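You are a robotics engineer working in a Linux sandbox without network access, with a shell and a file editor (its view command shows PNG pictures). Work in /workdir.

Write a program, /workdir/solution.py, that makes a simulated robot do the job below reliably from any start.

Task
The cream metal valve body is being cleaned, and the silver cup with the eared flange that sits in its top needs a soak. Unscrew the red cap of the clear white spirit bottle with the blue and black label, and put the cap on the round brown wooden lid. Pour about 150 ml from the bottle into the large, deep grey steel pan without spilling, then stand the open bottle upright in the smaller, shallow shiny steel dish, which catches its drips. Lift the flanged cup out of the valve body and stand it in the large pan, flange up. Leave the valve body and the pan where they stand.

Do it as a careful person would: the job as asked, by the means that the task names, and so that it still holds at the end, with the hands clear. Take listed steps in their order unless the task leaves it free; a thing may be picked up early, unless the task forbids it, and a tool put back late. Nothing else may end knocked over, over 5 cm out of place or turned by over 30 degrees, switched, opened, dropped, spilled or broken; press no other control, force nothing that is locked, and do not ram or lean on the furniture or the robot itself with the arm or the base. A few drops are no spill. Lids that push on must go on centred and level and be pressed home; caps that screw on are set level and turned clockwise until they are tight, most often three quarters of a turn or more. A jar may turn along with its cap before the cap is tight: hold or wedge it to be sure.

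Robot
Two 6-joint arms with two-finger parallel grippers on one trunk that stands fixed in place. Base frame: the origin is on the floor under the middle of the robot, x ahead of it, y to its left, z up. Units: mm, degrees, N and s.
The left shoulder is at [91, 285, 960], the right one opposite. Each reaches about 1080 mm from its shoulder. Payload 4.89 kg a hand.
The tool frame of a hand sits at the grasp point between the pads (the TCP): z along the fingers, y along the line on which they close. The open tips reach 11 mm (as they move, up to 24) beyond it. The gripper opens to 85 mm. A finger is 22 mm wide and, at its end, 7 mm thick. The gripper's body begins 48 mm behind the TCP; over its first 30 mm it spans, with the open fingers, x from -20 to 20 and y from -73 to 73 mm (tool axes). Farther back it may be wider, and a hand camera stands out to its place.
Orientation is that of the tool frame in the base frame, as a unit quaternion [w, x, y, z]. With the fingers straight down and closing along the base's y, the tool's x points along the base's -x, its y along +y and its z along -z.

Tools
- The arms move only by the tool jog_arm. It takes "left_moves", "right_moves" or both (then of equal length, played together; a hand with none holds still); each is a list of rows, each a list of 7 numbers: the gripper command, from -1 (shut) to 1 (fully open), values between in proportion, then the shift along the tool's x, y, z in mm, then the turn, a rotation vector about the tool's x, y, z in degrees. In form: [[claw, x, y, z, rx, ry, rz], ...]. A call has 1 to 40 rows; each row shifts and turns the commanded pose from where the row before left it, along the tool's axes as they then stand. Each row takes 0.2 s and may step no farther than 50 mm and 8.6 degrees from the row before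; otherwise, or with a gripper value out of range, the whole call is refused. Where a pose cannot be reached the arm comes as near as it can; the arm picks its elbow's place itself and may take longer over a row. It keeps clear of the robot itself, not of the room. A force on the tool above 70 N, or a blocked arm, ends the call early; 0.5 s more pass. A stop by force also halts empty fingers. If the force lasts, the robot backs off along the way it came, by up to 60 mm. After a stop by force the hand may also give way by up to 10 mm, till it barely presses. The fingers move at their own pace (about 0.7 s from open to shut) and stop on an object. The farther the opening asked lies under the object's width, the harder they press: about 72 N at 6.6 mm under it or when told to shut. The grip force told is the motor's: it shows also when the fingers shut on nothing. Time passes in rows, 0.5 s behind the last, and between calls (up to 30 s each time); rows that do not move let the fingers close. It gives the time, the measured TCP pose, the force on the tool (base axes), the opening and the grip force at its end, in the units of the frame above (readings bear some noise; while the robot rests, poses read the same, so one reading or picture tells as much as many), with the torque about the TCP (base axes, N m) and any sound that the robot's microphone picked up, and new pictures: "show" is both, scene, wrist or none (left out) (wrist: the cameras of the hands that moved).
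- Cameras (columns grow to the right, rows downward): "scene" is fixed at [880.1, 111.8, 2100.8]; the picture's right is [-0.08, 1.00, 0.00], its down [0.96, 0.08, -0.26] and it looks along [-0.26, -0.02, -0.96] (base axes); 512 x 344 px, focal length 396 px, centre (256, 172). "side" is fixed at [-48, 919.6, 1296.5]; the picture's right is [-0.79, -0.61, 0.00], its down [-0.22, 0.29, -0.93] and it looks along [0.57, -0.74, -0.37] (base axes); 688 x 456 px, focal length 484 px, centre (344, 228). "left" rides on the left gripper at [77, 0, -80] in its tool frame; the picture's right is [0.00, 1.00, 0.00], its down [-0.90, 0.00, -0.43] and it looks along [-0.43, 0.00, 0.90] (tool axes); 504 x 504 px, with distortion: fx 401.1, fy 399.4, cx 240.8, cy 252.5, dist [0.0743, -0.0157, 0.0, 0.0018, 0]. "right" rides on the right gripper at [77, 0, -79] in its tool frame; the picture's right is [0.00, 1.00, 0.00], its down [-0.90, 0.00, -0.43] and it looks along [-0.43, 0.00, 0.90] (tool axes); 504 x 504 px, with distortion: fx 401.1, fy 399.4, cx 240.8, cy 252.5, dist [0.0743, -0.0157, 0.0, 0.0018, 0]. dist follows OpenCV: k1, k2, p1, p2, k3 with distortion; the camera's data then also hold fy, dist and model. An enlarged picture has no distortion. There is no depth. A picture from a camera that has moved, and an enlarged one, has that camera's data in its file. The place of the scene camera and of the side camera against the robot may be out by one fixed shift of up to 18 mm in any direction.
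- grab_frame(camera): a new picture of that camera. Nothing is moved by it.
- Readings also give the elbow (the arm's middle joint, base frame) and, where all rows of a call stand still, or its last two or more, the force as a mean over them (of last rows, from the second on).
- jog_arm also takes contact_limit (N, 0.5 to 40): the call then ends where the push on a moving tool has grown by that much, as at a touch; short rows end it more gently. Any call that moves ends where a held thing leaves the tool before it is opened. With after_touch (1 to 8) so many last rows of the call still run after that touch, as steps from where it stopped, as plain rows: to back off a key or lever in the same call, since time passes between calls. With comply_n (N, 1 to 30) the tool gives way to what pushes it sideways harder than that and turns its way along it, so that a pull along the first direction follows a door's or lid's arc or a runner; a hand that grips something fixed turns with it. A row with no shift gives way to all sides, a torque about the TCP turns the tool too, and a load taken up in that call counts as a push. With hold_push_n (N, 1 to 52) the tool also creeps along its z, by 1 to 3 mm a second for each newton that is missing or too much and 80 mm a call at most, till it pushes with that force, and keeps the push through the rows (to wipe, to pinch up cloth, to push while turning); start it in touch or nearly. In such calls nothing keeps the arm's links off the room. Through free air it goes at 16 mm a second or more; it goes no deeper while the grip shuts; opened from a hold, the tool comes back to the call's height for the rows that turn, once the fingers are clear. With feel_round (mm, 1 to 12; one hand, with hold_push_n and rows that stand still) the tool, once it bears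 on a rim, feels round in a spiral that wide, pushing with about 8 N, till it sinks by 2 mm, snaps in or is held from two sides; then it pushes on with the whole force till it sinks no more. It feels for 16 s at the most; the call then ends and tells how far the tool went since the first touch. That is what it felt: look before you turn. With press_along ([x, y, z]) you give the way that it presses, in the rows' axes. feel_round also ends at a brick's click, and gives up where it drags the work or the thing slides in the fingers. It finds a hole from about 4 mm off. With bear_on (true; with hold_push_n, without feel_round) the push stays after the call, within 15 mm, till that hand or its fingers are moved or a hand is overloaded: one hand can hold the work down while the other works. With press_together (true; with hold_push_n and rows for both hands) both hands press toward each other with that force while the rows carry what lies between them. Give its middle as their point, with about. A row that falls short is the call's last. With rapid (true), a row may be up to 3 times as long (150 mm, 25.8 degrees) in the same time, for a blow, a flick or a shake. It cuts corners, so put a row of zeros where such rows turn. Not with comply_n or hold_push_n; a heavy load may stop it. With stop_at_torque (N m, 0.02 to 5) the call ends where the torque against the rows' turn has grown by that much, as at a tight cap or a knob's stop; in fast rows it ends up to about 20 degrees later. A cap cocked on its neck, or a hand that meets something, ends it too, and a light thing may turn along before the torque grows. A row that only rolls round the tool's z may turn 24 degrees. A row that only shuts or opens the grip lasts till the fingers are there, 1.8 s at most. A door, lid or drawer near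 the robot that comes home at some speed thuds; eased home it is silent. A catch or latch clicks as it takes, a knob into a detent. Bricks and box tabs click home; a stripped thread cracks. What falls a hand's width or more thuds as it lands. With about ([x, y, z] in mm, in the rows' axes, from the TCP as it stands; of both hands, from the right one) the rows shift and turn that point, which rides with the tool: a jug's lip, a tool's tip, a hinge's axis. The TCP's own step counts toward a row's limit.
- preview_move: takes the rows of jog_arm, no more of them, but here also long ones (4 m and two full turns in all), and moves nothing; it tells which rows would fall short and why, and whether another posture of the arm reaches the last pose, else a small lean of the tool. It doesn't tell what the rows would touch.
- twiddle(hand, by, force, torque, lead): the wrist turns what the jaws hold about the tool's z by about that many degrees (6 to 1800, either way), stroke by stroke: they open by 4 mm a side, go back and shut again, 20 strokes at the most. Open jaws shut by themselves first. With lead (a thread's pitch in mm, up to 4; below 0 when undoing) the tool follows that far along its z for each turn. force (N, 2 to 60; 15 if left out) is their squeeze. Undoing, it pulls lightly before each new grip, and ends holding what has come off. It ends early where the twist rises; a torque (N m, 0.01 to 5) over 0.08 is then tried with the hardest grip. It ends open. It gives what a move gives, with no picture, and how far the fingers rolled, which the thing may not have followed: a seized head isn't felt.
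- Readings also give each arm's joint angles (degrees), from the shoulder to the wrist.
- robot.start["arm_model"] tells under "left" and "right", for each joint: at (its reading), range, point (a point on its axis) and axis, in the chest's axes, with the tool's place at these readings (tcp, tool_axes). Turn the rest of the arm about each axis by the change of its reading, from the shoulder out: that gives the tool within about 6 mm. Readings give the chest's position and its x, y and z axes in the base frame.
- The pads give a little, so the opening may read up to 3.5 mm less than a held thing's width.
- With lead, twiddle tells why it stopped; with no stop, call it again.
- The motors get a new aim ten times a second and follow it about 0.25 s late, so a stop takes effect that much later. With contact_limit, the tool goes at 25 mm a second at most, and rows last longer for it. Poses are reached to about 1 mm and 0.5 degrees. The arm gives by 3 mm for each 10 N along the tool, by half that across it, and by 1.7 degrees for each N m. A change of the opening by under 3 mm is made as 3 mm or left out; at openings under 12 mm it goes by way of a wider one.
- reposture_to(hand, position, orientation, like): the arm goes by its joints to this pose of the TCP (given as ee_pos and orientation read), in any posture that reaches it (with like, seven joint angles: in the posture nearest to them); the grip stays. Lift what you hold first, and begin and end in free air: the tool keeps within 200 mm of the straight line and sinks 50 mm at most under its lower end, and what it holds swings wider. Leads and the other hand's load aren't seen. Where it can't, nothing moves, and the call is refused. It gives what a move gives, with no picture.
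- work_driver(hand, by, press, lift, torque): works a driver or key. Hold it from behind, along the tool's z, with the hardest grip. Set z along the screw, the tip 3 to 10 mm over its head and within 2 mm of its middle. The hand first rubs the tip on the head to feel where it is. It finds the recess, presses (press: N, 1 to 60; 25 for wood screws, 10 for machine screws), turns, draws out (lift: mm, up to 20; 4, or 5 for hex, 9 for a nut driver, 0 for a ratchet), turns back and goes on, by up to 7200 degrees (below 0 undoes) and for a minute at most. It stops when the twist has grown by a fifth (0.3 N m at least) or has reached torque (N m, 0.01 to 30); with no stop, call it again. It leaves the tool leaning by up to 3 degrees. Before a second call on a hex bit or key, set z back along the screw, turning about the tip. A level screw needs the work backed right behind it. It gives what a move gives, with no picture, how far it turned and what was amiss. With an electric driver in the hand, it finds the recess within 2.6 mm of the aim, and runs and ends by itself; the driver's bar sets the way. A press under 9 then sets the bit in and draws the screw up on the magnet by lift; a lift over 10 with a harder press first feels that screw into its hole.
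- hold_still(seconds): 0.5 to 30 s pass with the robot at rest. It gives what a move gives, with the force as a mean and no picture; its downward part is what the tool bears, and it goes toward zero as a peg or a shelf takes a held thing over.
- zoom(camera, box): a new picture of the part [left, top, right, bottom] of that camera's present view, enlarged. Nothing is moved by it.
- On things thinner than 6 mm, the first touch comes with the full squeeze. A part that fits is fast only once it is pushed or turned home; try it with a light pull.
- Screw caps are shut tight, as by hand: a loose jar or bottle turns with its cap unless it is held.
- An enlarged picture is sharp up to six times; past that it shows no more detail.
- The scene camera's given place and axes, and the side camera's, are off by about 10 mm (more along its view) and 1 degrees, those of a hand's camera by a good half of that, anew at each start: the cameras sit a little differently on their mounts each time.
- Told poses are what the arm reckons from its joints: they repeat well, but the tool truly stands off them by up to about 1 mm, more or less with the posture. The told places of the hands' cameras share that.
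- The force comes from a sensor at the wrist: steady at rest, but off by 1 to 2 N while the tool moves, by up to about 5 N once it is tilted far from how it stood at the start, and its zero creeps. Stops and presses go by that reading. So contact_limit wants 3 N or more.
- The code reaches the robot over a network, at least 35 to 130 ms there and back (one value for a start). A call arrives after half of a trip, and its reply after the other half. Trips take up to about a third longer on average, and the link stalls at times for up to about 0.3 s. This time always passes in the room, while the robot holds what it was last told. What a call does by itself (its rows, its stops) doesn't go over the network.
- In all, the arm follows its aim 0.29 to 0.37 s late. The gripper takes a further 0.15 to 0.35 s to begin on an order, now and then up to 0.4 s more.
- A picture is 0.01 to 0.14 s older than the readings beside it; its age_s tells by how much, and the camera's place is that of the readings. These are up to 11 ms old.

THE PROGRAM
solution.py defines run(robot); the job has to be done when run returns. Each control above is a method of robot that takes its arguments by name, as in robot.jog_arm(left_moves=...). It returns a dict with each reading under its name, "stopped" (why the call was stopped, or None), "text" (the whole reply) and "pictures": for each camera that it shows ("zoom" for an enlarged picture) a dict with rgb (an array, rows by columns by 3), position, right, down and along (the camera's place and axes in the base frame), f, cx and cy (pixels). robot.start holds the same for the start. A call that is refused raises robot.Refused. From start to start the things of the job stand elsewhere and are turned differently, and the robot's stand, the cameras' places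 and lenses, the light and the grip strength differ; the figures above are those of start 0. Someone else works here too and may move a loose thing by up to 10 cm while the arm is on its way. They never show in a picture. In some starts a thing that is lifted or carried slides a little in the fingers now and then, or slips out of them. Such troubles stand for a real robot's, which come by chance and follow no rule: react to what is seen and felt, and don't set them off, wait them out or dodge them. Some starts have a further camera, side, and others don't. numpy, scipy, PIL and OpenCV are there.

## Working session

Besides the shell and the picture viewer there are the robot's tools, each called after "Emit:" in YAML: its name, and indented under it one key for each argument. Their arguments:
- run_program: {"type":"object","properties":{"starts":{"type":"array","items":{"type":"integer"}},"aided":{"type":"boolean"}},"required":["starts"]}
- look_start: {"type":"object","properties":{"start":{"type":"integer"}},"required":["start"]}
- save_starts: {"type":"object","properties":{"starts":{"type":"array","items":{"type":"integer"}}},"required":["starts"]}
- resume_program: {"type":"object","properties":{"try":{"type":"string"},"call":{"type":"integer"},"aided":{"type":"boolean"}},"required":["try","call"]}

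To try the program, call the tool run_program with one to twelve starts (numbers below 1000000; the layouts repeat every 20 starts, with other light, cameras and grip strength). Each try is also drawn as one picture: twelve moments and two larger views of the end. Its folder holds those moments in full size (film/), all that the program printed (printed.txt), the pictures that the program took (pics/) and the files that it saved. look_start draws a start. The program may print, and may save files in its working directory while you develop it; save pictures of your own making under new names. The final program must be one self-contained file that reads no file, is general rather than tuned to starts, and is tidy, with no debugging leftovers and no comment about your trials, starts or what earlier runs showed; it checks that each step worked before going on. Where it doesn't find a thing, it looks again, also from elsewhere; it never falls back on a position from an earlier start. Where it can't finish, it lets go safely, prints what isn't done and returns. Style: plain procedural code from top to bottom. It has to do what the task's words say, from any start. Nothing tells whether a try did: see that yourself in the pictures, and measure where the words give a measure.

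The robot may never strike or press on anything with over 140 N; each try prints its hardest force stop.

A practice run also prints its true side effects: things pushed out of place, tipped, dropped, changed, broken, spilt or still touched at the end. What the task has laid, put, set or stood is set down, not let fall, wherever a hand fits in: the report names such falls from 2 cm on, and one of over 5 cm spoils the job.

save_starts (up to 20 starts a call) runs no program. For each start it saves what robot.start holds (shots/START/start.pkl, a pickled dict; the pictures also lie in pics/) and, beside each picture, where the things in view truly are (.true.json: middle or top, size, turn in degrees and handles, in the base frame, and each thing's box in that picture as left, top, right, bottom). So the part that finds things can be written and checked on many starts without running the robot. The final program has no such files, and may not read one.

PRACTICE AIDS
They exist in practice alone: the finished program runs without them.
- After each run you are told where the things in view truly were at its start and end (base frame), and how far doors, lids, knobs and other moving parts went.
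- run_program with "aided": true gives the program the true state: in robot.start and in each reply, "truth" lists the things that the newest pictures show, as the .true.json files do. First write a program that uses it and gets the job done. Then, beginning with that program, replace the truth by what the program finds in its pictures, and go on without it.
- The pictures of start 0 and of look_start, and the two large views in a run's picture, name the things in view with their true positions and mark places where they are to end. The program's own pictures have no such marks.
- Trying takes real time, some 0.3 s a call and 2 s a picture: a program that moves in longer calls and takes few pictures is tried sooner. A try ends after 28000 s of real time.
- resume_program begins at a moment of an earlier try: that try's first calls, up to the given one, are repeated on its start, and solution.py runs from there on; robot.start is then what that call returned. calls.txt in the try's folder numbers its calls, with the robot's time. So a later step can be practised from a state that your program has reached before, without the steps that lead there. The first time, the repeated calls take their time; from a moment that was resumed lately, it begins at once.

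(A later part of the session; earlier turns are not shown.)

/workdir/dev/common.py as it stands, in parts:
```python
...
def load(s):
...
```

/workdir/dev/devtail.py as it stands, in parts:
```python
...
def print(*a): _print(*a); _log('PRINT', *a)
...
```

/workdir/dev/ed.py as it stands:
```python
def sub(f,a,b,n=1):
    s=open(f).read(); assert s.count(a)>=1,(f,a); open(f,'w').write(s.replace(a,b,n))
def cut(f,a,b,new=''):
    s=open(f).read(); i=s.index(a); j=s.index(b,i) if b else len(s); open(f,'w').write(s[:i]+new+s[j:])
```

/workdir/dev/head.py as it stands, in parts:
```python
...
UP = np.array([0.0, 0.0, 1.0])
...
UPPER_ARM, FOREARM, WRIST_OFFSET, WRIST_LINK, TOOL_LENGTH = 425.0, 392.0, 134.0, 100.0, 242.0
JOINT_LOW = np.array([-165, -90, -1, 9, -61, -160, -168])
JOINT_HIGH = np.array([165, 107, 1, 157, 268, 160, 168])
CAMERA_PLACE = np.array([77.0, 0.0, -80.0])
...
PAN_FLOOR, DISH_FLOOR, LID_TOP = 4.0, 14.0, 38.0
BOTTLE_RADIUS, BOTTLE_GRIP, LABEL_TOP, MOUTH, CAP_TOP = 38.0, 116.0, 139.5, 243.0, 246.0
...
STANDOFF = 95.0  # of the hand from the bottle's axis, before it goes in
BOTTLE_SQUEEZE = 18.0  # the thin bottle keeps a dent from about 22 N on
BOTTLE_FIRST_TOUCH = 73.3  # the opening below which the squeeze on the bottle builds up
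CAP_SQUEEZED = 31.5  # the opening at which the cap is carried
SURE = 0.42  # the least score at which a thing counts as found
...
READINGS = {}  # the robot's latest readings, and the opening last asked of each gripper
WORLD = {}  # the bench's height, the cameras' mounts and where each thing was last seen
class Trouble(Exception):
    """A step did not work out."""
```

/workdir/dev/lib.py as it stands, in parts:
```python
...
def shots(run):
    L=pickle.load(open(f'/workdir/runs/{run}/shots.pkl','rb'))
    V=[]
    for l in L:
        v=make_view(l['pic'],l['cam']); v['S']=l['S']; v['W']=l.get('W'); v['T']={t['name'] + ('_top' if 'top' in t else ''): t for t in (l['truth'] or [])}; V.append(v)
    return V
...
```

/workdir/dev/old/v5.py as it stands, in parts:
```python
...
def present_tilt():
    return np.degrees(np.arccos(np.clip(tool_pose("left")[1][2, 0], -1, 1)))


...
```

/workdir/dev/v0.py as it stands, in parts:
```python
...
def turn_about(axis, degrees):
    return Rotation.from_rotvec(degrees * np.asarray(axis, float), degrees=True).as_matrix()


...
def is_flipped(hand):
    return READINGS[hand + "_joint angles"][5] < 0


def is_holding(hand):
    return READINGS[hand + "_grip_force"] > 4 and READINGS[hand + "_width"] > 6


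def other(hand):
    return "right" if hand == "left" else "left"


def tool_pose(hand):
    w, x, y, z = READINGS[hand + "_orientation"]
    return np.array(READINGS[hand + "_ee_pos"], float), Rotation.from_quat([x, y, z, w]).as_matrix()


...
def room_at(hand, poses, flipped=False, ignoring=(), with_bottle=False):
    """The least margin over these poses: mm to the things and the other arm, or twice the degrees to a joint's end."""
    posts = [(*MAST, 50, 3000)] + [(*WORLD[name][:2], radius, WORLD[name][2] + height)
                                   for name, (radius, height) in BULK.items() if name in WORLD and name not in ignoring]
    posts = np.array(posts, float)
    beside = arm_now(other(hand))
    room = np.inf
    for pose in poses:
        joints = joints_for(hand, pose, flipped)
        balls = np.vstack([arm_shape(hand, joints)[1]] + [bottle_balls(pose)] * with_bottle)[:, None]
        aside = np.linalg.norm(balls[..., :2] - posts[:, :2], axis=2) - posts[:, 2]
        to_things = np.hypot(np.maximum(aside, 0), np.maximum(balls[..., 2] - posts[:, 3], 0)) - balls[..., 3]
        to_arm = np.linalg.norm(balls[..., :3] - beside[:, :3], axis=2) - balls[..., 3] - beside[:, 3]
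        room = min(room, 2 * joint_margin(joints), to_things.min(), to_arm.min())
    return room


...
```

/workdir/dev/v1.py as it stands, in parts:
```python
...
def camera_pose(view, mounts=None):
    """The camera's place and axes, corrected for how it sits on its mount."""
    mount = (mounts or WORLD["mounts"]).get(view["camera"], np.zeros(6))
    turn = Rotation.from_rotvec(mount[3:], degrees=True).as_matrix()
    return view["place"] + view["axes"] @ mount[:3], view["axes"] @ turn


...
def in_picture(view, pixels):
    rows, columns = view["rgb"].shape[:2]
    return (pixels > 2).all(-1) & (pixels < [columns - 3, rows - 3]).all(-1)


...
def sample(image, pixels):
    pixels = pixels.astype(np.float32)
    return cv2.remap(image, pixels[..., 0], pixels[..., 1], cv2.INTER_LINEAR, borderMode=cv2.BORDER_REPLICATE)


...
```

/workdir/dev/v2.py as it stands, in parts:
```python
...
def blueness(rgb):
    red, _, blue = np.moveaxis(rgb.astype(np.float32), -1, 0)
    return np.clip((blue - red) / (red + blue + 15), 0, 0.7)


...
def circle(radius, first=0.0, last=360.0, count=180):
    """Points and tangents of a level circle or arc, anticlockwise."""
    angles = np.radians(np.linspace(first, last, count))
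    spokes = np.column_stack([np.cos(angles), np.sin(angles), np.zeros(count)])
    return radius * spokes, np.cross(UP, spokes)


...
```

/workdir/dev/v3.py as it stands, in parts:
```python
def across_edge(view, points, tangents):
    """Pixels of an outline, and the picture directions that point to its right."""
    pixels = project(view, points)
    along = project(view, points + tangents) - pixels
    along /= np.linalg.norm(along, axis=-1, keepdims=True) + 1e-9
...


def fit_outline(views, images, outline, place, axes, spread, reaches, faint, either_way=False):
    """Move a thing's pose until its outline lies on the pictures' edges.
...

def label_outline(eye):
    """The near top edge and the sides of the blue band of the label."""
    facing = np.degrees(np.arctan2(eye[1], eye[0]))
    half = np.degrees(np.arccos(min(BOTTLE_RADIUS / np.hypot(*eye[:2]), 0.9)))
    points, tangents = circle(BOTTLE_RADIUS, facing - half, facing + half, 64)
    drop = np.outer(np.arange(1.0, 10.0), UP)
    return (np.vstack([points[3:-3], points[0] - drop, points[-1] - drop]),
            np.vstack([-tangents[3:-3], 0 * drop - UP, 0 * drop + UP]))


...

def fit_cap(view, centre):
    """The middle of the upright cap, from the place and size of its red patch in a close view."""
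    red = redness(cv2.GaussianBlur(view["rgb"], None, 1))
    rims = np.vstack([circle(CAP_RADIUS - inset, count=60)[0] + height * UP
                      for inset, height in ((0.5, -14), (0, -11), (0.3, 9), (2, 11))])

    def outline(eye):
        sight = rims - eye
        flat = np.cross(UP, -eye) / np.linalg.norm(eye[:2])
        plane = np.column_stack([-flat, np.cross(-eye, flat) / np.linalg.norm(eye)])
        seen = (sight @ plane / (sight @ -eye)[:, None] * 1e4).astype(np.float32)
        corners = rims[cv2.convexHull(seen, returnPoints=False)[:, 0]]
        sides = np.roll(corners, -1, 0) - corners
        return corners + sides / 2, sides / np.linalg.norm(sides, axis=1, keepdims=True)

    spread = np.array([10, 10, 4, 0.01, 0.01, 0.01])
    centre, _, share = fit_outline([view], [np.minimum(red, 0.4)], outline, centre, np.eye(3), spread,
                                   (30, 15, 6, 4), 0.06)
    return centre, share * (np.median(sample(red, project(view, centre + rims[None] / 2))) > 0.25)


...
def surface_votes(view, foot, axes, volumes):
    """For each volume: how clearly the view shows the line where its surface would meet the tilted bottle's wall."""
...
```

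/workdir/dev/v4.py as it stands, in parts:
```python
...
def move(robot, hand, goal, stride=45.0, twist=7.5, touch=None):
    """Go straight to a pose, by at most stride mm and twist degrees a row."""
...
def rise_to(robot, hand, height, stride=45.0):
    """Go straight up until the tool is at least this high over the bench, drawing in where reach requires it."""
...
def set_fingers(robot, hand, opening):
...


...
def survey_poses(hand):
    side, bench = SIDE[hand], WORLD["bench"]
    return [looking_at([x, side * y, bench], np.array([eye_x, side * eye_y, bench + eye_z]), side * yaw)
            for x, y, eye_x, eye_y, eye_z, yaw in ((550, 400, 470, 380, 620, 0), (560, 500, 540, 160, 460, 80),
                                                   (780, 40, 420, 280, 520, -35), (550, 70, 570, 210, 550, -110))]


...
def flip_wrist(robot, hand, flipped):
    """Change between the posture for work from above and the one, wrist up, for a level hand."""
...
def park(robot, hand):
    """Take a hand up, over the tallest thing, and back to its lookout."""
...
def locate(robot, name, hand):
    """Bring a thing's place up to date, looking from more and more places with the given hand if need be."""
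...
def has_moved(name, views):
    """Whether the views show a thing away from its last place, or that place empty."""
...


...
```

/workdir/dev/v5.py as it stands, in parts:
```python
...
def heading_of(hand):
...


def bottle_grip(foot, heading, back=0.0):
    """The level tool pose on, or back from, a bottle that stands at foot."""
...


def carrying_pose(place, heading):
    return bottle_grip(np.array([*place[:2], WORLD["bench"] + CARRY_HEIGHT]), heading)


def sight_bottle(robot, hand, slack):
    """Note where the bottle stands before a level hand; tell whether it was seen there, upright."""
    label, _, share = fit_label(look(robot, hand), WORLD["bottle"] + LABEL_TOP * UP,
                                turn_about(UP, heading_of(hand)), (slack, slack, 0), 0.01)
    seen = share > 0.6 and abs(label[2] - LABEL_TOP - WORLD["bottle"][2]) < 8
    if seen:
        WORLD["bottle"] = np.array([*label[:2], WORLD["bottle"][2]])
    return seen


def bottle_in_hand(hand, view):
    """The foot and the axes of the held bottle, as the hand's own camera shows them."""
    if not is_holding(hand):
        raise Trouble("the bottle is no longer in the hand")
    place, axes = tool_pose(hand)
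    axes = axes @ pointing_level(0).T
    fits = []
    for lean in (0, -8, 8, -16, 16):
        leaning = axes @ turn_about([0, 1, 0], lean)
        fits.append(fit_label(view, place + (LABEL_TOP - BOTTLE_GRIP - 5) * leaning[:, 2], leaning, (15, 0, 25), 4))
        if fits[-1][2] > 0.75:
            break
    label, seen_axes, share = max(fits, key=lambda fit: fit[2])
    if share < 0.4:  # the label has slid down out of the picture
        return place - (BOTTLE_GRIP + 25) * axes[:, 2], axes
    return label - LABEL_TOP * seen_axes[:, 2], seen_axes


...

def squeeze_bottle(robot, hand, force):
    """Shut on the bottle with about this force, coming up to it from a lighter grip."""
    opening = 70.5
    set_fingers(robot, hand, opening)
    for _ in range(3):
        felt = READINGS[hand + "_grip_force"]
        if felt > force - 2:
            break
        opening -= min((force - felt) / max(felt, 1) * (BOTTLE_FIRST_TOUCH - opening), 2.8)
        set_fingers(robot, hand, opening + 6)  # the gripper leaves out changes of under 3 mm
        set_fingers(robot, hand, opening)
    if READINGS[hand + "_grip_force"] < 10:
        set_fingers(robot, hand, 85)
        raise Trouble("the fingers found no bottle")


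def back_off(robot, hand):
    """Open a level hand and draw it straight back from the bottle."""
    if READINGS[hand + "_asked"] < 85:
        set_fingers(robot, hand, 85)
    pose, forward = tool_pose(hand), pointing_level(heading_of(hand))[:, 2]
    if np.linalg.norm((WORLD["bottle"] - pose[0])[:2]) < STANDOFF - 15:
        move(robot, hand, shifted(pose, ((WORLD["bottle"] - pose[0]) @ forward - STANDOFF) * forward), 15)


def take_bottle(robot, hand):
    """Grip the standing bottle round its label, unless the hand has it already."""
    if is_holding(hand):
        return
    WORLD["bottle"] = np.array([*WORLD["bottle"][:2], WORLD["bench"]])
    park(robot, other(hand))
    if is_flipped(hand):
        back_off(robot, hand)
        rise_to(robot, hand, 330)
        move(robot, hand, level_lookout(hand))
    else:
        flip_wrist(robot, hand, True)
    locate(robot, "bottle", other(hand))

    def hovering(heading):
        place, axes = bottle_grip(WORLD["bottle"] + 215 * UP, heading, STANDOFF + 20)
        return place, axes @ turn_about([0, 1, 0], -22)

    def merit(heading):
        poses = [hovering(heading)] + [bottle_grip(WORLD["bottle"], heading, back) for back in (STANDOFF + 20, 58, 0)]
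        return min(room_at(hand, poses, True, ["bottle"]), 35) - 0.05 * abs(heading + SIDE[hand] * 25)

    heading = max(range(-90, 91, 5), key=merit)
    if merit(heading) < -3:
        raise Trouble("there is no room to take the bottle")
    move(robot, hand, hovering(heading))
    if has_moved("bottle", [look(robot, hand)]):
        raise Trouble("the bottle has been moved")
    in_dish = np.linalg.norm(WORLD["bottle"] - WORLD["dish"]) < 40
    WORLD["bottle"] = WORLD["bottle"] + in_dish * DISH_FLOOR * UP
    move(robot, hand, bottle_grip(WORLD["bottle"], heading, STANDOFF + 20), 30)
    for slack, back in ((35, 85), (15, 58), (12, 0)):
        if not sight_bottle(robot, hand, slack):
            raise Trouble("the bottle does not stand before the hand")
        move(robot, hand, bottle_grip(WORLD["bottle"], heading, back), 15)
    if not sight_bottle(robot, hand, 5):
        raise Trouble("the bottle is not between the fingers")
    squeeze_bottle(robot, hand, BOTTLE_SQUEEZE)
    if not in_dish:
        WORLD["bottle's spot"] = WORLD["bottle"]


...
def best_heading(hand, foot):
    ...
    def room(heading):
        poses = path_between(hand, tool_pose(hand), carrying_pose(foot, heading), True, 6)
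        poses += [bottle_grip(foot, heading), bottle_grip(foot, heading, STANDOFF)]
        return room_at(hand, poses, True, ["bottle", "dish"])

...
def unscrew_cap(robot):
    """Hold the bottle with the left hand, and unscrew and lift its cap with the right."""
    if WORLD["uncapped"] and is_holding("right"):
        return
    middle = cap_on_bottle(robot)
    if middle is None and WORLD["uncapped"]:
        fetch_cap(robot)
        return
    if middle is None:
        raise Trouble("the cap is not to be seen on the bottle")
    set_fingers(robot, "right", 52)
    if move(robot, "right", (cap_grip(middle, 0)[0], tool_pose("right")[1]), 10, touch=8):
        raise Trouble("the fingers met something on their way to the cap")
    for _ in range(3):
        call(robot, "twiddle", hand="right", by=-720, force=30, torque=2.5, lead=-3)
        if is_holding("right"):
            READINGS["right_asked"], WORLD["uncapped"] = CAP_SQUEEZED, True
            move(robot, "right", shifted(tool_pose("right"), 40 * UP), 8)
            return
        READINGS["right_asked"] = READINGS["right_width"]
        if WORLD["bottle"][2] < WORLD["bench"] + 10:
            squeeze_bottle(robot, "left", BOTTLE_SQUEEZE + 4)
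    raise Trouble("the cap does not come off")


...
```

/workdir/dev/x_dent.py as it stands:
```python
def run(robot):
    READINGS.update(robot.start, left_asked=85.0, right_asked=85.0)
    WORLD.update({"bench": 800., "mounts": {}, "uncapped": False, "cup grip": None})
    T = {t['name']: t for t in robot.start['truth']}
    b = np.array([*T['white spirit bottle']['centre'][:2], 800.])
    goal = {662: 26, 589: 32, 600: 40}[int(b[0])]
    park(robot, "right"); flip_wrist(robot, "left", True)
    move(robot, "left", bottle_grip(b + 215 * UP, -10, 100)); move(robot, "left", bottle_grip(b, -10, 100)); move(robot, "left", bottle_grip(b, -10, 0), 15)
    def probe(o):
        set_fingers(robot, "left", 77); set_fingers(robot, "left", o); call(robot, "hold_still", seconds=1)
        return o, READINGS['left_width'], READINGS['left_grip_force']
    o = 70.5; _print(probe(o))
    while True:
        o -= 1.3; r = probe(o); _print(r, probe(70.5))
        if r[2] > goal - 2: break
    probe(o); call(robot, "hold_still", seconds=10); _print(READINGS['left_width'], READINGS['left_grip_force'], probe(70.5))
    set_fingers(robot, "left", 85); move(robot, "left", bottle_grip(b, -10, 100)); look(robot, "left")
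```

```bash
cd /workdir/dev && python3 - <<'E'
from ed import *
# grip
sub('head.py','BOTTLE_SQUEEZE = 18.0  # the thin bottle keeps a dent from about 22 N on\nBOTTLE_FIRST_TOUCH = 73.3  # the opening below which the squeeze on the bottle builds up\n','BOTTLE_SQUEEZE = 21.0  # enough to pour with; the full grip would crush the thin bottle\n')
cut('v5.py','def squeeze_bottle','def back_off','''def squeeze_bottle(robot, hand, force):
    """Tighten the grip on the bottle, by the gripper's smallest steps, until it has this force."""
    while READINGS[hand + "_grip_force"] < force and READINGS[hand + "_asked"] > 63:
        set_fingers(robot, hand, min(READINGS[hand + "_asked"] - 3.2, 70.5))
    if not is_holding(hand):
        raise Trouble("the fingers find no bottle")


''')
sub('v5.py','''        if WORLD["bottle"][2] < WORLD["bench"] + 10:
            squeeze_bottle(robot, "left", BOTTLE_SQUEEZE + 4)
''','''        squeeze_bottle(robot, "left", BOTTLE_SQUEEZE + 8)
''')
cut('v5.py','def take_bottle','    def hovering','''def take_bottle(robot, hand):
    """Grip the standing bottle round its label, unless the hand has it already."""
    if is_holding(hand):
        squeeze_bottle(robot, hand, BOTTLE_SQUEEZE - 4)
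        return
    WORLD["bottle"] = ground_at(WORLD["bottle"])
    park(robot, other(hand))
    if is_flipped(hand):
        back_off(robot, hand)
        rise_to(robot, hand, 330)
    else:
        flip_wrist(robot, hand, True)

''')
cut('v5.py','    if has_moved("bottle"','    move(robot, hand, bottle_grip(WORLD["bottle"], heading, STANDOFF + 20), 30)','''    expected = WORLD["bottle"]
    if not sight_bottle(robot, hand, 110):
        locate(robot, "bottle", hand)
        raise Trouble("the bottle did not show where it was expected")
    if np.linalg.norm(WORLD["bottle"] - expected) > 15:
        raise Trouble("the bottle has been moved")
''')
sub('v5.py','    if not in_dish:\n','    if WORLD["bottle"][2] == WORLD["bench"]:\n')
sub('v5.py','def carrying_pose','''def ground_at(place):
    """Where the bottle's foot would be if it stood at a place."""
    in_dish = np.linalg.norm((place - WORLD["dish"])[:2]) < 40
    return np.array([*place[:2], WORLD["bench"] + in_dish * DISH_FLOOR])


def carrying_pose''')
sub('v5.py','''        poses += [bottle_grip(foot, heading), bottle_grip(foot, heading, STANDOFF)]
''','''        poses += [bottle_grip(foot, heading)] + [bottle_grip(foot + rise * UP, heading, STANDOFF) for rise in (0, 200)]
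''')
# arms
sub('v0.py','to_things.min(), to_arm.min())','to_things.min(), to_arm.min() - 15)')
sub('head.py','[-165, -90, -1, 9, -61, -160, -168]','[-165, -90, -1, 9, -61, -148, -168]')
sub('head.py','[165, 107, 1, 157, 268, 160, 168]','[165, 107, 1, 157, 268, 148, 168]')
sub('v4.py','(550, 400, 470, 380, 620, 0)','(540, 400, 370, 400, 630, 0)')
# label with its far edge
cut('v3.py','def label_outline','def fit_cap','''def label_outline(eye, far_edge=False):
    """The near top edge and the sides of the label's blue band, and its far top edge as seen through the bottle."""
    facing = np.degrees(np.arctan2(eye[1], eye[0]))
    half = np.degrees(np.arccos(min(BOTTLE_RADIUS / np.hypot(*eye[:2]), 0.9)))
    near, near_tangents = circle(BOTTLE_RADIUS, facing - half, facing + half, 64)
    far, far_tangents = circle(BOTTLE_RADIUS, facing + half + 25, facing + 335 - half, 48 * far_edge)
    drop = np.outer(np.arange(1.0, 10.0), UP)
    return (np.vstack([near[3:-3], far, near[0] - drop, near[-1] - drop]),
            np.vstack([-near_tangents[3:-3], far_tangents, 0 * drop - UP, 0 * drop + UP]))


def fit_label(view, place, axes, slack, lean=0.01, far_edge=False):
    """The pose of the label's top edge, sought within slack (mm along the axes) and lean (about y) of a guess."""
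    blue = blueness(view["rgb"])
    eye = camera_pose(view)[0]
    gap = 3 if np.linalg.norm(eye - place) > 250 else 6
    soft = cv2.GaussianBlur(blue, None, gap / 1.5)

    def outline(seen_from):
        return label_outline(seen_from, far_edge)

    def contrast(centre):
        points, tangents = outline((eye - centre) @ axes)
        pixels, normals = across_edge(view, centre + points @ axes.T, tangents @ axes.T)
        inside, outside = sample(soft, np.array([pixels - gap * normals, pixels + gap * normals]))
        return np.mean((inside - outside) * in_picture(view, pixels))

    shifts = itertools.product(*[np.linspace(-far, far, int(far / 2.5) + 1) for far in slack])
    place = max((place + axes @ shift for shift in shifts), key=contrast)
    spread = np.array([20, 20, 20, 0.01, lean, 0.01])
    return fit_outline([view], [blue], outline, place, axes, spread, (2.5 * gap, 8, 4, 4), 0.06)


''')
sub('v5.py','(slack, slack, 0), 0.01)','(slack, slack, 0))')
sub('v5.py','''        fits.append(fit_label(view, place + (LABEL_TOP - BOTTLE_GRIP - 5) * leaning[:, 2], leaning, (15, 0, 25), 4))
        if fits[-1][2] > 0.75:
            break
    label, seen_axes, share = max(fits, key=lambda fit: fit[2])
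    if share < 0.4:  # the label has slid down out of the picture
''','''        guess = place + (LABEL_TOP - BOTTLE_GRIP - 15) * leaning[:, 2]
        fits.append(fit_label(view, guess, leaning, (12, 0, 25), 4, far_edge=True))
        if fits[-1][2] > 0.7:
            break
    label, seen_axes, share = max(fits, key=lambda fit: fit[2])
    if share < 0.3:  # the label has slid down out of the picture
''')
E
cat > t_lab.py <<'E'
from lib import *
import sys
for run in sys.argv[1:]:
    L=pickle.load(open(f'/workdir/runs/{run}/shots.pkl','rb')); V=shots(run); T={}; out=[]
    for i,(l,v) in enumerate(zip(L,V)):
        WORLD.update(v['W']); READINGS.update(v['S']); h=v['camera']; T.update(v['T'])
        if h=='scene' or not is_flipped(h): continue
        c=np.array(T['white spirit bottle']['centre']); p,R=tool_pose(h); t=time.time()
        if is_holding(h):
            foot,axes=bottle_in_hand(h,v)
            s=f"{i} t{present_tilt():.0f} {((foot+121.5*axes[:,2]-c)@R).round(0)} {np.degrees(np.arcsin(axes[:,2]@R[:,2])):.0f}"
            if present_tilt()>50:
                vols=np.arange(150,760,2.); vo=surface_votes(v,foot,axes,vols); s+=f" V{vols[vo.argmax()]:.0f}"
            out.append(s.replace('. ',' ').replace('.]',']').replace('[ ','[').replace('  ',' '))
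        elif p[2]>1050:
            for d in ([0,0],[80,30],[-60,70],[12,-97]):
                lab,_,sh=fit_label(v,np.array([*(c[:2]+d),WORLD['bench']+LABEL_TOP]),turn_about(UP,heading_of(h)),(110,110,0))
                print(run,i,'hover',lab-c-18.5*UP,round(sh,2),round(time.time()-t,1))
    print('; '.join(out))
E
python3 t_lab.py 012_start3 012_start14 012_start16
```

```text
012_start3 11 hover [  4.93   4.3  -13.27] 0.68 0.4
012_start3 11 hover [  4.97   4.32 -13.41] 0.68 0.9
012_start3 11 hover [  5.46   4.49 -14.59] 0.68 1.3
012_start3 11 hover [  5.65   4.58 -15.14] 0.68 1.8
16 t0 [-3 -2 3] -2; 17 t0 [-3 -2 1] -2; 21 t0 [-4 -3 1] -3; 25 t0 [-3 -3 1] -3; 27 t0 [-3 -0 3] -3; 29 t62 [-4 -1 2] -3 V476; 30 t81 [-4 -1 2] -2 V484; 32 t88 [-4 -1 2] -2 V392; 33 t88 [-4 -1 2] -2 V374; 34 t88 [-4 -0 2] -2 V362; 35 t88 [-4 -0 2] -2 V356; 36 t88 [-4 -0 2] -2 V350; 37 t88 [-4 -0 2] -2 V344; 38 t88 [-4 -0 2] -2 V344; 39 t81 [-4 -1 1] -2 V340; 40 t0 [-3 -1 2] -3; 45 t0 [-4 -3 1] -3
012_start14 11 hover [-0.67 -0.94  0.7 ] 0.66 0.4
012_start14 11 hover [-1.15 -0.76  1.97] 0.64 0.9
012_start14 11 hover [-1.21 -0.77  2.08] 0.64 1.3
012_start14 11 hover [-1.19 -0.76  2.02] 0.64 1.8
16 t0 [-0 1 2] -1; 23 t0 [1 0 2] -2; 25 t62 [-0 0 0] -3 V554; 26 t79 [-1 1 1] -3 V554; 28 t86 [-1 1 1] -3 V452; 29 t86 [-1 1 1] -3 V438; 30 t86 [-1 -0 1] -3 V426; 31 t86 [-1 -0 1] -3 V414; 32 t86 [-1 -0 1] -3 V406; 33 t86 [-1 -0 1] -3 V402; 34 t86 [-1 -0 1] -3 V396; 35 t79 [-1 0 1] -3 V378; 36 t0 [1 1 0] -4; 37 t0 [1 1 1] -5
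012_start16 11 hover [ 1.65 -1.49 -8.31] 0.62 0.5
012_start16 11 hover [ 1.56 -1.45 -8.04] 0.62 0.9
012_start16 11 hover [ 1.26 -1.34 -7.27] 0.62 1.3
012_start16 11 hover [ 1.17 -1.3  -6.98] 0.62 1.8
16 t1 [-2 1 2] -1; 20 t0 [-1 1 1] -2; 24 t0 [1 1 0] -3; 26 t62 [-0 0 1] -3 V656; 27 t72 [-0 0 0] -3 V656; 29 t83 [-1 -0 1] -3 V568; 30 t83 [-1 -0 1] -3 V540; 31 t83 [-1 -0 1] -3 V530; 32 t83 [-1 -0 1] -3 V524; 33 t83 [-1 -0 1] -3 V516; 34 t83 [-2 -0 1] -2 V510; 35 t72 [-2 0 1] -2 V514; 36 t0 [-0 1 1] -2; 41 t0 [-2 1 1] -4
```

```bash
cd /workdir/dev; ls; cat build.sh; wc -l head.py v*.py; cat head.py v0.py
```

```text
base.py
build.sh
cal.pkl
common.py
devtail.py
ed.py
head.py
inhand.py
level.py
lg.sh
lib.py
mont.py
old
t_blue.py
t_bottle.py
t_cup.py
t_fit.py
t_flow.py
t_lab.py
t_mask.py
t_profile.py
t_search.py
t_show.py
t_up.py
v0.py
v1.py
v2.py
v3.py
v4.py
v5.py
v6.py
views.py
x_dent.py
x_self.py
cd /workdir/dev
if [ "$1" = final ]; then cat head.py v[0-9].py | grep -v "DEBUG\[" | grep -v "# DEV" > ../solution.py
else cat head.py v[0-9].py devtail.py > ../solution.py; fi
python3 -m py_compile ../solution.py && wc -l ../solution.py
   61 head.py
  129 v0.py
  150 v1.py
  106 v2.py
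  178 v3.py
  184 v4.py
  305 v5.py
  303 v6.py
    5 views.py
 1421 total
"""Uncap the white spirit, pour 150 ml into the wash pan and put the valve's flanged cup in to soak.

The left hand holds, pours and moves the cup; the right hand deals with the cap.
Lengths are in mm, angles in degrees, forces in N and volumes in ml.
"""
import itertools

import cv2
import numpy as np
from scipy.optimize import brentq, least_squares
from scipy.spatial.transform import Rotation

UP = np.array([0.0, 0.0, 1.0])
SIDE = {"left": 1.0, "right": -1.0}

# The left arm; the right one is its mirror image.
ARM_BASE = np.array([60.0, 420.0, 960.0])
UPPER_ARM, FOREARM, WRIST_OFFSET, WRIST_LINK, TOOL_LENGTH = 425.0, 392.0, 134.0, 100.0, 242.0
JOINT_LOW = np.array([-165, -90, -1, 9, -61, -148, -168])
JOINT_HIGH = np.array([165, 107, 1, 157, 268, 148, 168])
CAMERA_PLACE = np.array([77.0, 0.0, -80.0])
CAMERA_AXES = np.array([[0, 1, 0], [-0.9017, 0, -0.4324], [-0.4324, 0, 0.9017]]).T
GRIPPER_BALLS = np.array([[0, 48, 0, 15], [0, -48, 0, 15], [0, 54, -35, 20], [0, -54, -35, 20], [0, 50, -65, 24],
                          [0, -50, -65, 24], [0, 0, -90, 42], [0, 0, -140, 42], [0, 0, -190, 42],
                          [0, 0, -242, 48], [0, 0, -270, 45], [77, 0, -90, 30]], float)
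MAST = np.array([-110.0, 0.0])

# The things. Heights count from the bench top.
WORK_AREA = ((320, -760), (1120, 800))
BENCH_GUESS = 800.0
BULK = {"pan": (106, 77), "dish": (76, 43), "lid": (66, 60), "bottle": (39, 247), "cup": (80, 142)}  # radius, height
RINGS = {"pan": [(104, 75), (85, 3)], "dish": [(74, 40), (63, 12)], "lid": [(65, 32)],  # round edges: radius, height
         "bottle": [(17.5, 238)], "open bottle": [(38, 139.5)],
         "cup": [(36.5, 133), (20, 107)], "loose cup": [(36.5, 58), (20, 32)]}
PAN_FLOOR, DISH_FLOOR, LID_TOP = 4.0, 14.0, 38.0
BOTTLE_RADIUS, BOTTLE_GRIP, LABEL_TOP, MOUTH, CAP_TOP = 38.0, 116.0, 139.5, 243.0, 246.0
BOTTLE_INSIDE = ([1, 3, 8, 157, 165, 172, 212, 216, 243], [27, 33, 36.7, 36.7, 35.3, 32.5, 12.5, 11, 11])
BOTTLE_BALLS = np.array([[-90, 0, 0, 46], [-40, 0, 0, 40], [30, 0, 0, 40], [110, 0, 0, 20]], float)
CAP_RADIUS, CAP_HEIGHT = 17.5, 22.0
CUP_HEIGHT, CUP_BORE, FLANGE_TOP = 56.0, 36.3, 133.0
HALF_FLANGE = [(48.5, 0), (48.5, 7), (40, 17), (36, 24), (26, 35), (24, 49), (21, 53), (6, 63), (2.5, 64), (-1, 63),
               (-17.5, 50.5), (-53, 52), (-55, 50), (-55, 39), (-53, 37.3), (-23.5, 35), (-31.8, 26.7),
               (-37.4, 17.5), (-40.2, 8.6), (-41, 0)]
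DOSE, NEWTONS_PER_ML = 150.0, 0.00765
DRAIN_TIME = 4.5  # s; what has yet to run out at a tilt, divided by the flow

CARRY_HEIGHT = 105.0  # of the bottle's foot
STANDOFF = 95.0  # of the hand from the bottle's axis, before it goes in
BOTTLE_SQUEEZE = 21.0  # enough to pour with; the full grip would crush the thin bottle
CAP_SQUEEZED = 31.5  # the opening at which the cap is carried
SURE = 0.42  # the least score at which a thing counts as found
TRIES = 4  # of each step

READINGS = {}  # the robot's latest readings, and the opening last asked of each gripper
WORLD = {}  # the bench's height, the cameras' mounts and where each thing was last seen


class Trouble(Exception):
    """A step did not work out."""


# ---------------------------------------------------------------- arm geometry

def turn_about(axis, degrees):
    return Rotation.from_rotvec(degrees * np.asarray(axis, float), degrees=True).as_matrix()


def pointing_down(yaw=0.0, lean=0.0):
    """Tool axes with the fingers down, leaning away from the hand's camera."""
    return turn_about(UP, yaw) @ np.diag([-1.0, 1.0, -1.0]) @ turn_about([0, 1, 0], -lean)


def pointing_level(heading):
    """Tool axes with the fingers level and the camera on top."""
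    return turn_about(UP, heading) @ np.array([[0.0, 0.0, 1.0], [0.0, -1.0, 0.0], [1.0, 0.0, 0.0]])


def looking_at(target, eye, yaw):
    """The tool pose that puts the hand's camera at eye, aimed at target."""
    along = np.subtract(target, eye) / np.linalg.norm(np.subtract(target, eye))
    down = np.cross(along, turn_about(UP, yaw)[:, 1])
    down /= np.linalg.norm(down)
    axes = Rotation.from_matrix(np.column_stack([np.cross(down, along), down, along]) @ CAMERA_AXES.T).as_matrix()
    return eye - axes @ CAMERA_PLACE, axes


def bearing(hand, place):
    """The direction from an arm's base to a place."""
    return np.degrees(np.arctan2(place[1] - SIDE[hand] * ARM_BASE[1], place[0] - ARM_BASE[0]))


def joints_for(hand, pose, flipped):
    """Joint angles, elbow up, for a tool pose. A pose out of reach gives an elbow angle outside its range."""
    mirror = np.diag([1.0, SIDE[hand], 1.0])
    x, _, z = (mirror @ pose[1] @ mirror).T
    wrist = mirror @ pose[0] - TOOL_LENGTH * z - ARM_BASE
    swing = np.arctan2(wrist[1], wrist[0]) + np.arcsin(min(WRIST_OFFSET / np.hypot(*wrist[:2]), 1.0))
    out, side = np.array([np.cos(swing), np.sin(swing), 0.0]), np.array([-np.sin(swing), np.cos(swing), 0.0])
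    bend = np.arccos(np.clip(-z @ side, -0.9999, 0.9999)) * (-1 if flipped else 1)
    link = np.cross(z, side) / np.sin(bend)
    end = wrist + WRIST_OFFSET * side - WRIST_LINK * link
    elbow = np.arccos(np.clip((end @ end - UPPER_ARM ** 2 - FOREARM ** 2) / (2 * UPPER_ARM * FOREARM), -1, 1))
    shoulder = np.arctan2(end @ out, end[2]) - np.arctan2(FOREARM * np.sin(elbow), UPPER_ARM + FOREARM * np.cos(elbow))
    pitch = (np.degrees(shoulder + elbow - np.arctan2(-link[2], link @ out)) + 76) % 360 - 76
    roll = np.arctan2(z @ np.cross(link, x), -link @ x)
    return np.array([*np.degrees([-swing, shoulder, 0, elbow]), pitch, *np.degrees([bend, roll])])


def arm_shape(hand, joints):
    """The tool's axes at these joint angles, and balls (x, y, z, radius) that enclose the arm."""
    swing, shoulder, _, bend_elbow, pitch, bend, roll = np.radians(joints)
    out, side = np.array([np.cos(swing), -np.sin(swing), 0.0]), np.array([np.sin(swing), np.cos(swing), 0.0])
    elbow = ARM_BASE + UPPER_ARM * (np.sin(shoulder) * out + np.cos(shoulder) * UP)
    end = elbow + FOREARM * (np.sin(shoulder + bend_elbow) * out + np.cos(shoulder + bend_elbow) * UP)
    link = np.cos(shoulder + bend_elbow - pitch) * out - np.sin(shoulder + bend_elbow - pitch) * UP
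    z = np.cross(side, link) * np.sin(bend) - side * np.cos(bend)
    x = np.cross(z, link) * np.sin(roll) - link * np.cos(roll)
    axes = np.column_stack([x, np.cross(z, x), z])
    tool = end - WRIST_OFFSET * side + WRIST_LINK * link + TOOL_LENGTH * z
    centres = np.vstack([tool + GRIPPER_BALLS[:, :3] @ axes.T, np.linspace(end - WRIST_OFFSET * side, end, 3),
                         np.linspace(end, elbow, 6)[1:], np.linspace(elbow, ARM_BASE, 6) - WRIST_OFFSET * side])
    radii = np.concatenate([GRIPPER_BALLS[:, 3], [55] * 3, [45] * 4, [65] * 7])
    mirror = np.diag([1.0, SIDE[hand], 1.0])
    return mirror @ axes @ mirror, np.column_stack([centres @ mirror, radii])


def joint_margin(joints):
    """How many degrees the arm is from a joint's end or from a straight wrist."""
    margins = np.delete(np.minimum(joints - JOINT_LOW, JOINT_HIGH - joints), 2)
    return min(margins.min(), abs(joints[5]) - 18)


def is_flipped(hand):
    return READINGS[hand + "_joint angles"][5] < 0


def is_holding(hand):
    return READINGS[hand + "_grip_force"] > 4 and READINGS[hand + "_width"] > 6


def other(hand):
    return "right" if hand == "left" else "left"


def tool_pose(hand):
    w, x, y, z = READINGS[hand + "_orientation"]
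    return np.array(READINGS[hand + "_ee_pos"], float), Rotation.from_quat([x, y, z, w]).as_matrix()


def shifted(pose, shift):
    return pose[0] + shift, pose[1]


def bottle_balls(pose):
    """Balls that enclose the bottle where a hand holds it in this pose."""
    return np.column_stack([pose[0] + BOTTLE_BALLS[:, :3] @ pose[1].T, BOTTLE_BALLS[:, 3]])


def arm_now(hand):
    """Balls that enclose an arm as it stands, with the bottle if it has that."""
    balls = arm_shape(hand, READINGS[hand + "_joint angles"])[1]
    return np.vstack([balls, bottle_balls(tool_pose(hand))]) if is_flipped(hand) and is_holding(hand) else balls


def room_at(hand, poses, flipped=False, ignoring=(), with_bottle=False):
    """The least margin over these poses: mm to the things and the other arm, or twice the degrees to a joint's end."""
    posts = [(*MAST, 50, 3000)] + [(*WORLD[name][:2], radius, WORLD[name][2] + height)
                                   for name, (radius, height) in BULK.items() if name in WORLD and name not in ignoring]
    posts = np.array(posts, float)
    beside = arm_now(other(hand))
    room = np.inf
    for pose in poses:
        joints = joints_for(hand, pose, flipped)
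        balls = np.vstack([arm_shape(hand, joints)[1]] + [bottle_balls(pose)] * with_bottle)[:, None]
        aside = np.linalg.norm(balls[..., :2] - posts[:, :2], axis=2) - posts[:, 2]
        to_things = np.hypot(np.maximum(aside, 0), np.maximum(balls[..., 2] - posts[:, 3], 0)) - balls[..., 3]
        to_arm = np.linalg.norm(balls[..., :3] - beside[:, :3], axis=2) - balls[..., 3] - beside[:, 3]
        room = min(room, 2 * joint_margin(joints), to_things.min(), to_arm.min() - 15)
    return room


def path_between(hand, start, goal, flipped, count):
    """Poses along a straight line, eased at both ends, with the wrist turning the way its joints allow."""
    first, last = joints_for(hand, start, flipped), joints_for(hand, goal, flipped)
    pace = np.minimum(np.minimum(np.arange(count), np.arange(count)[::-1]) + 1, 3)
    shares = np.cumsum(pace)[:-1] / pace.sum()
    return [(start[0] + share * (goal[0] - start[0]), arm_shape(hand, first + share * (last - first))[0])
            for share in shares] + [goal]
```

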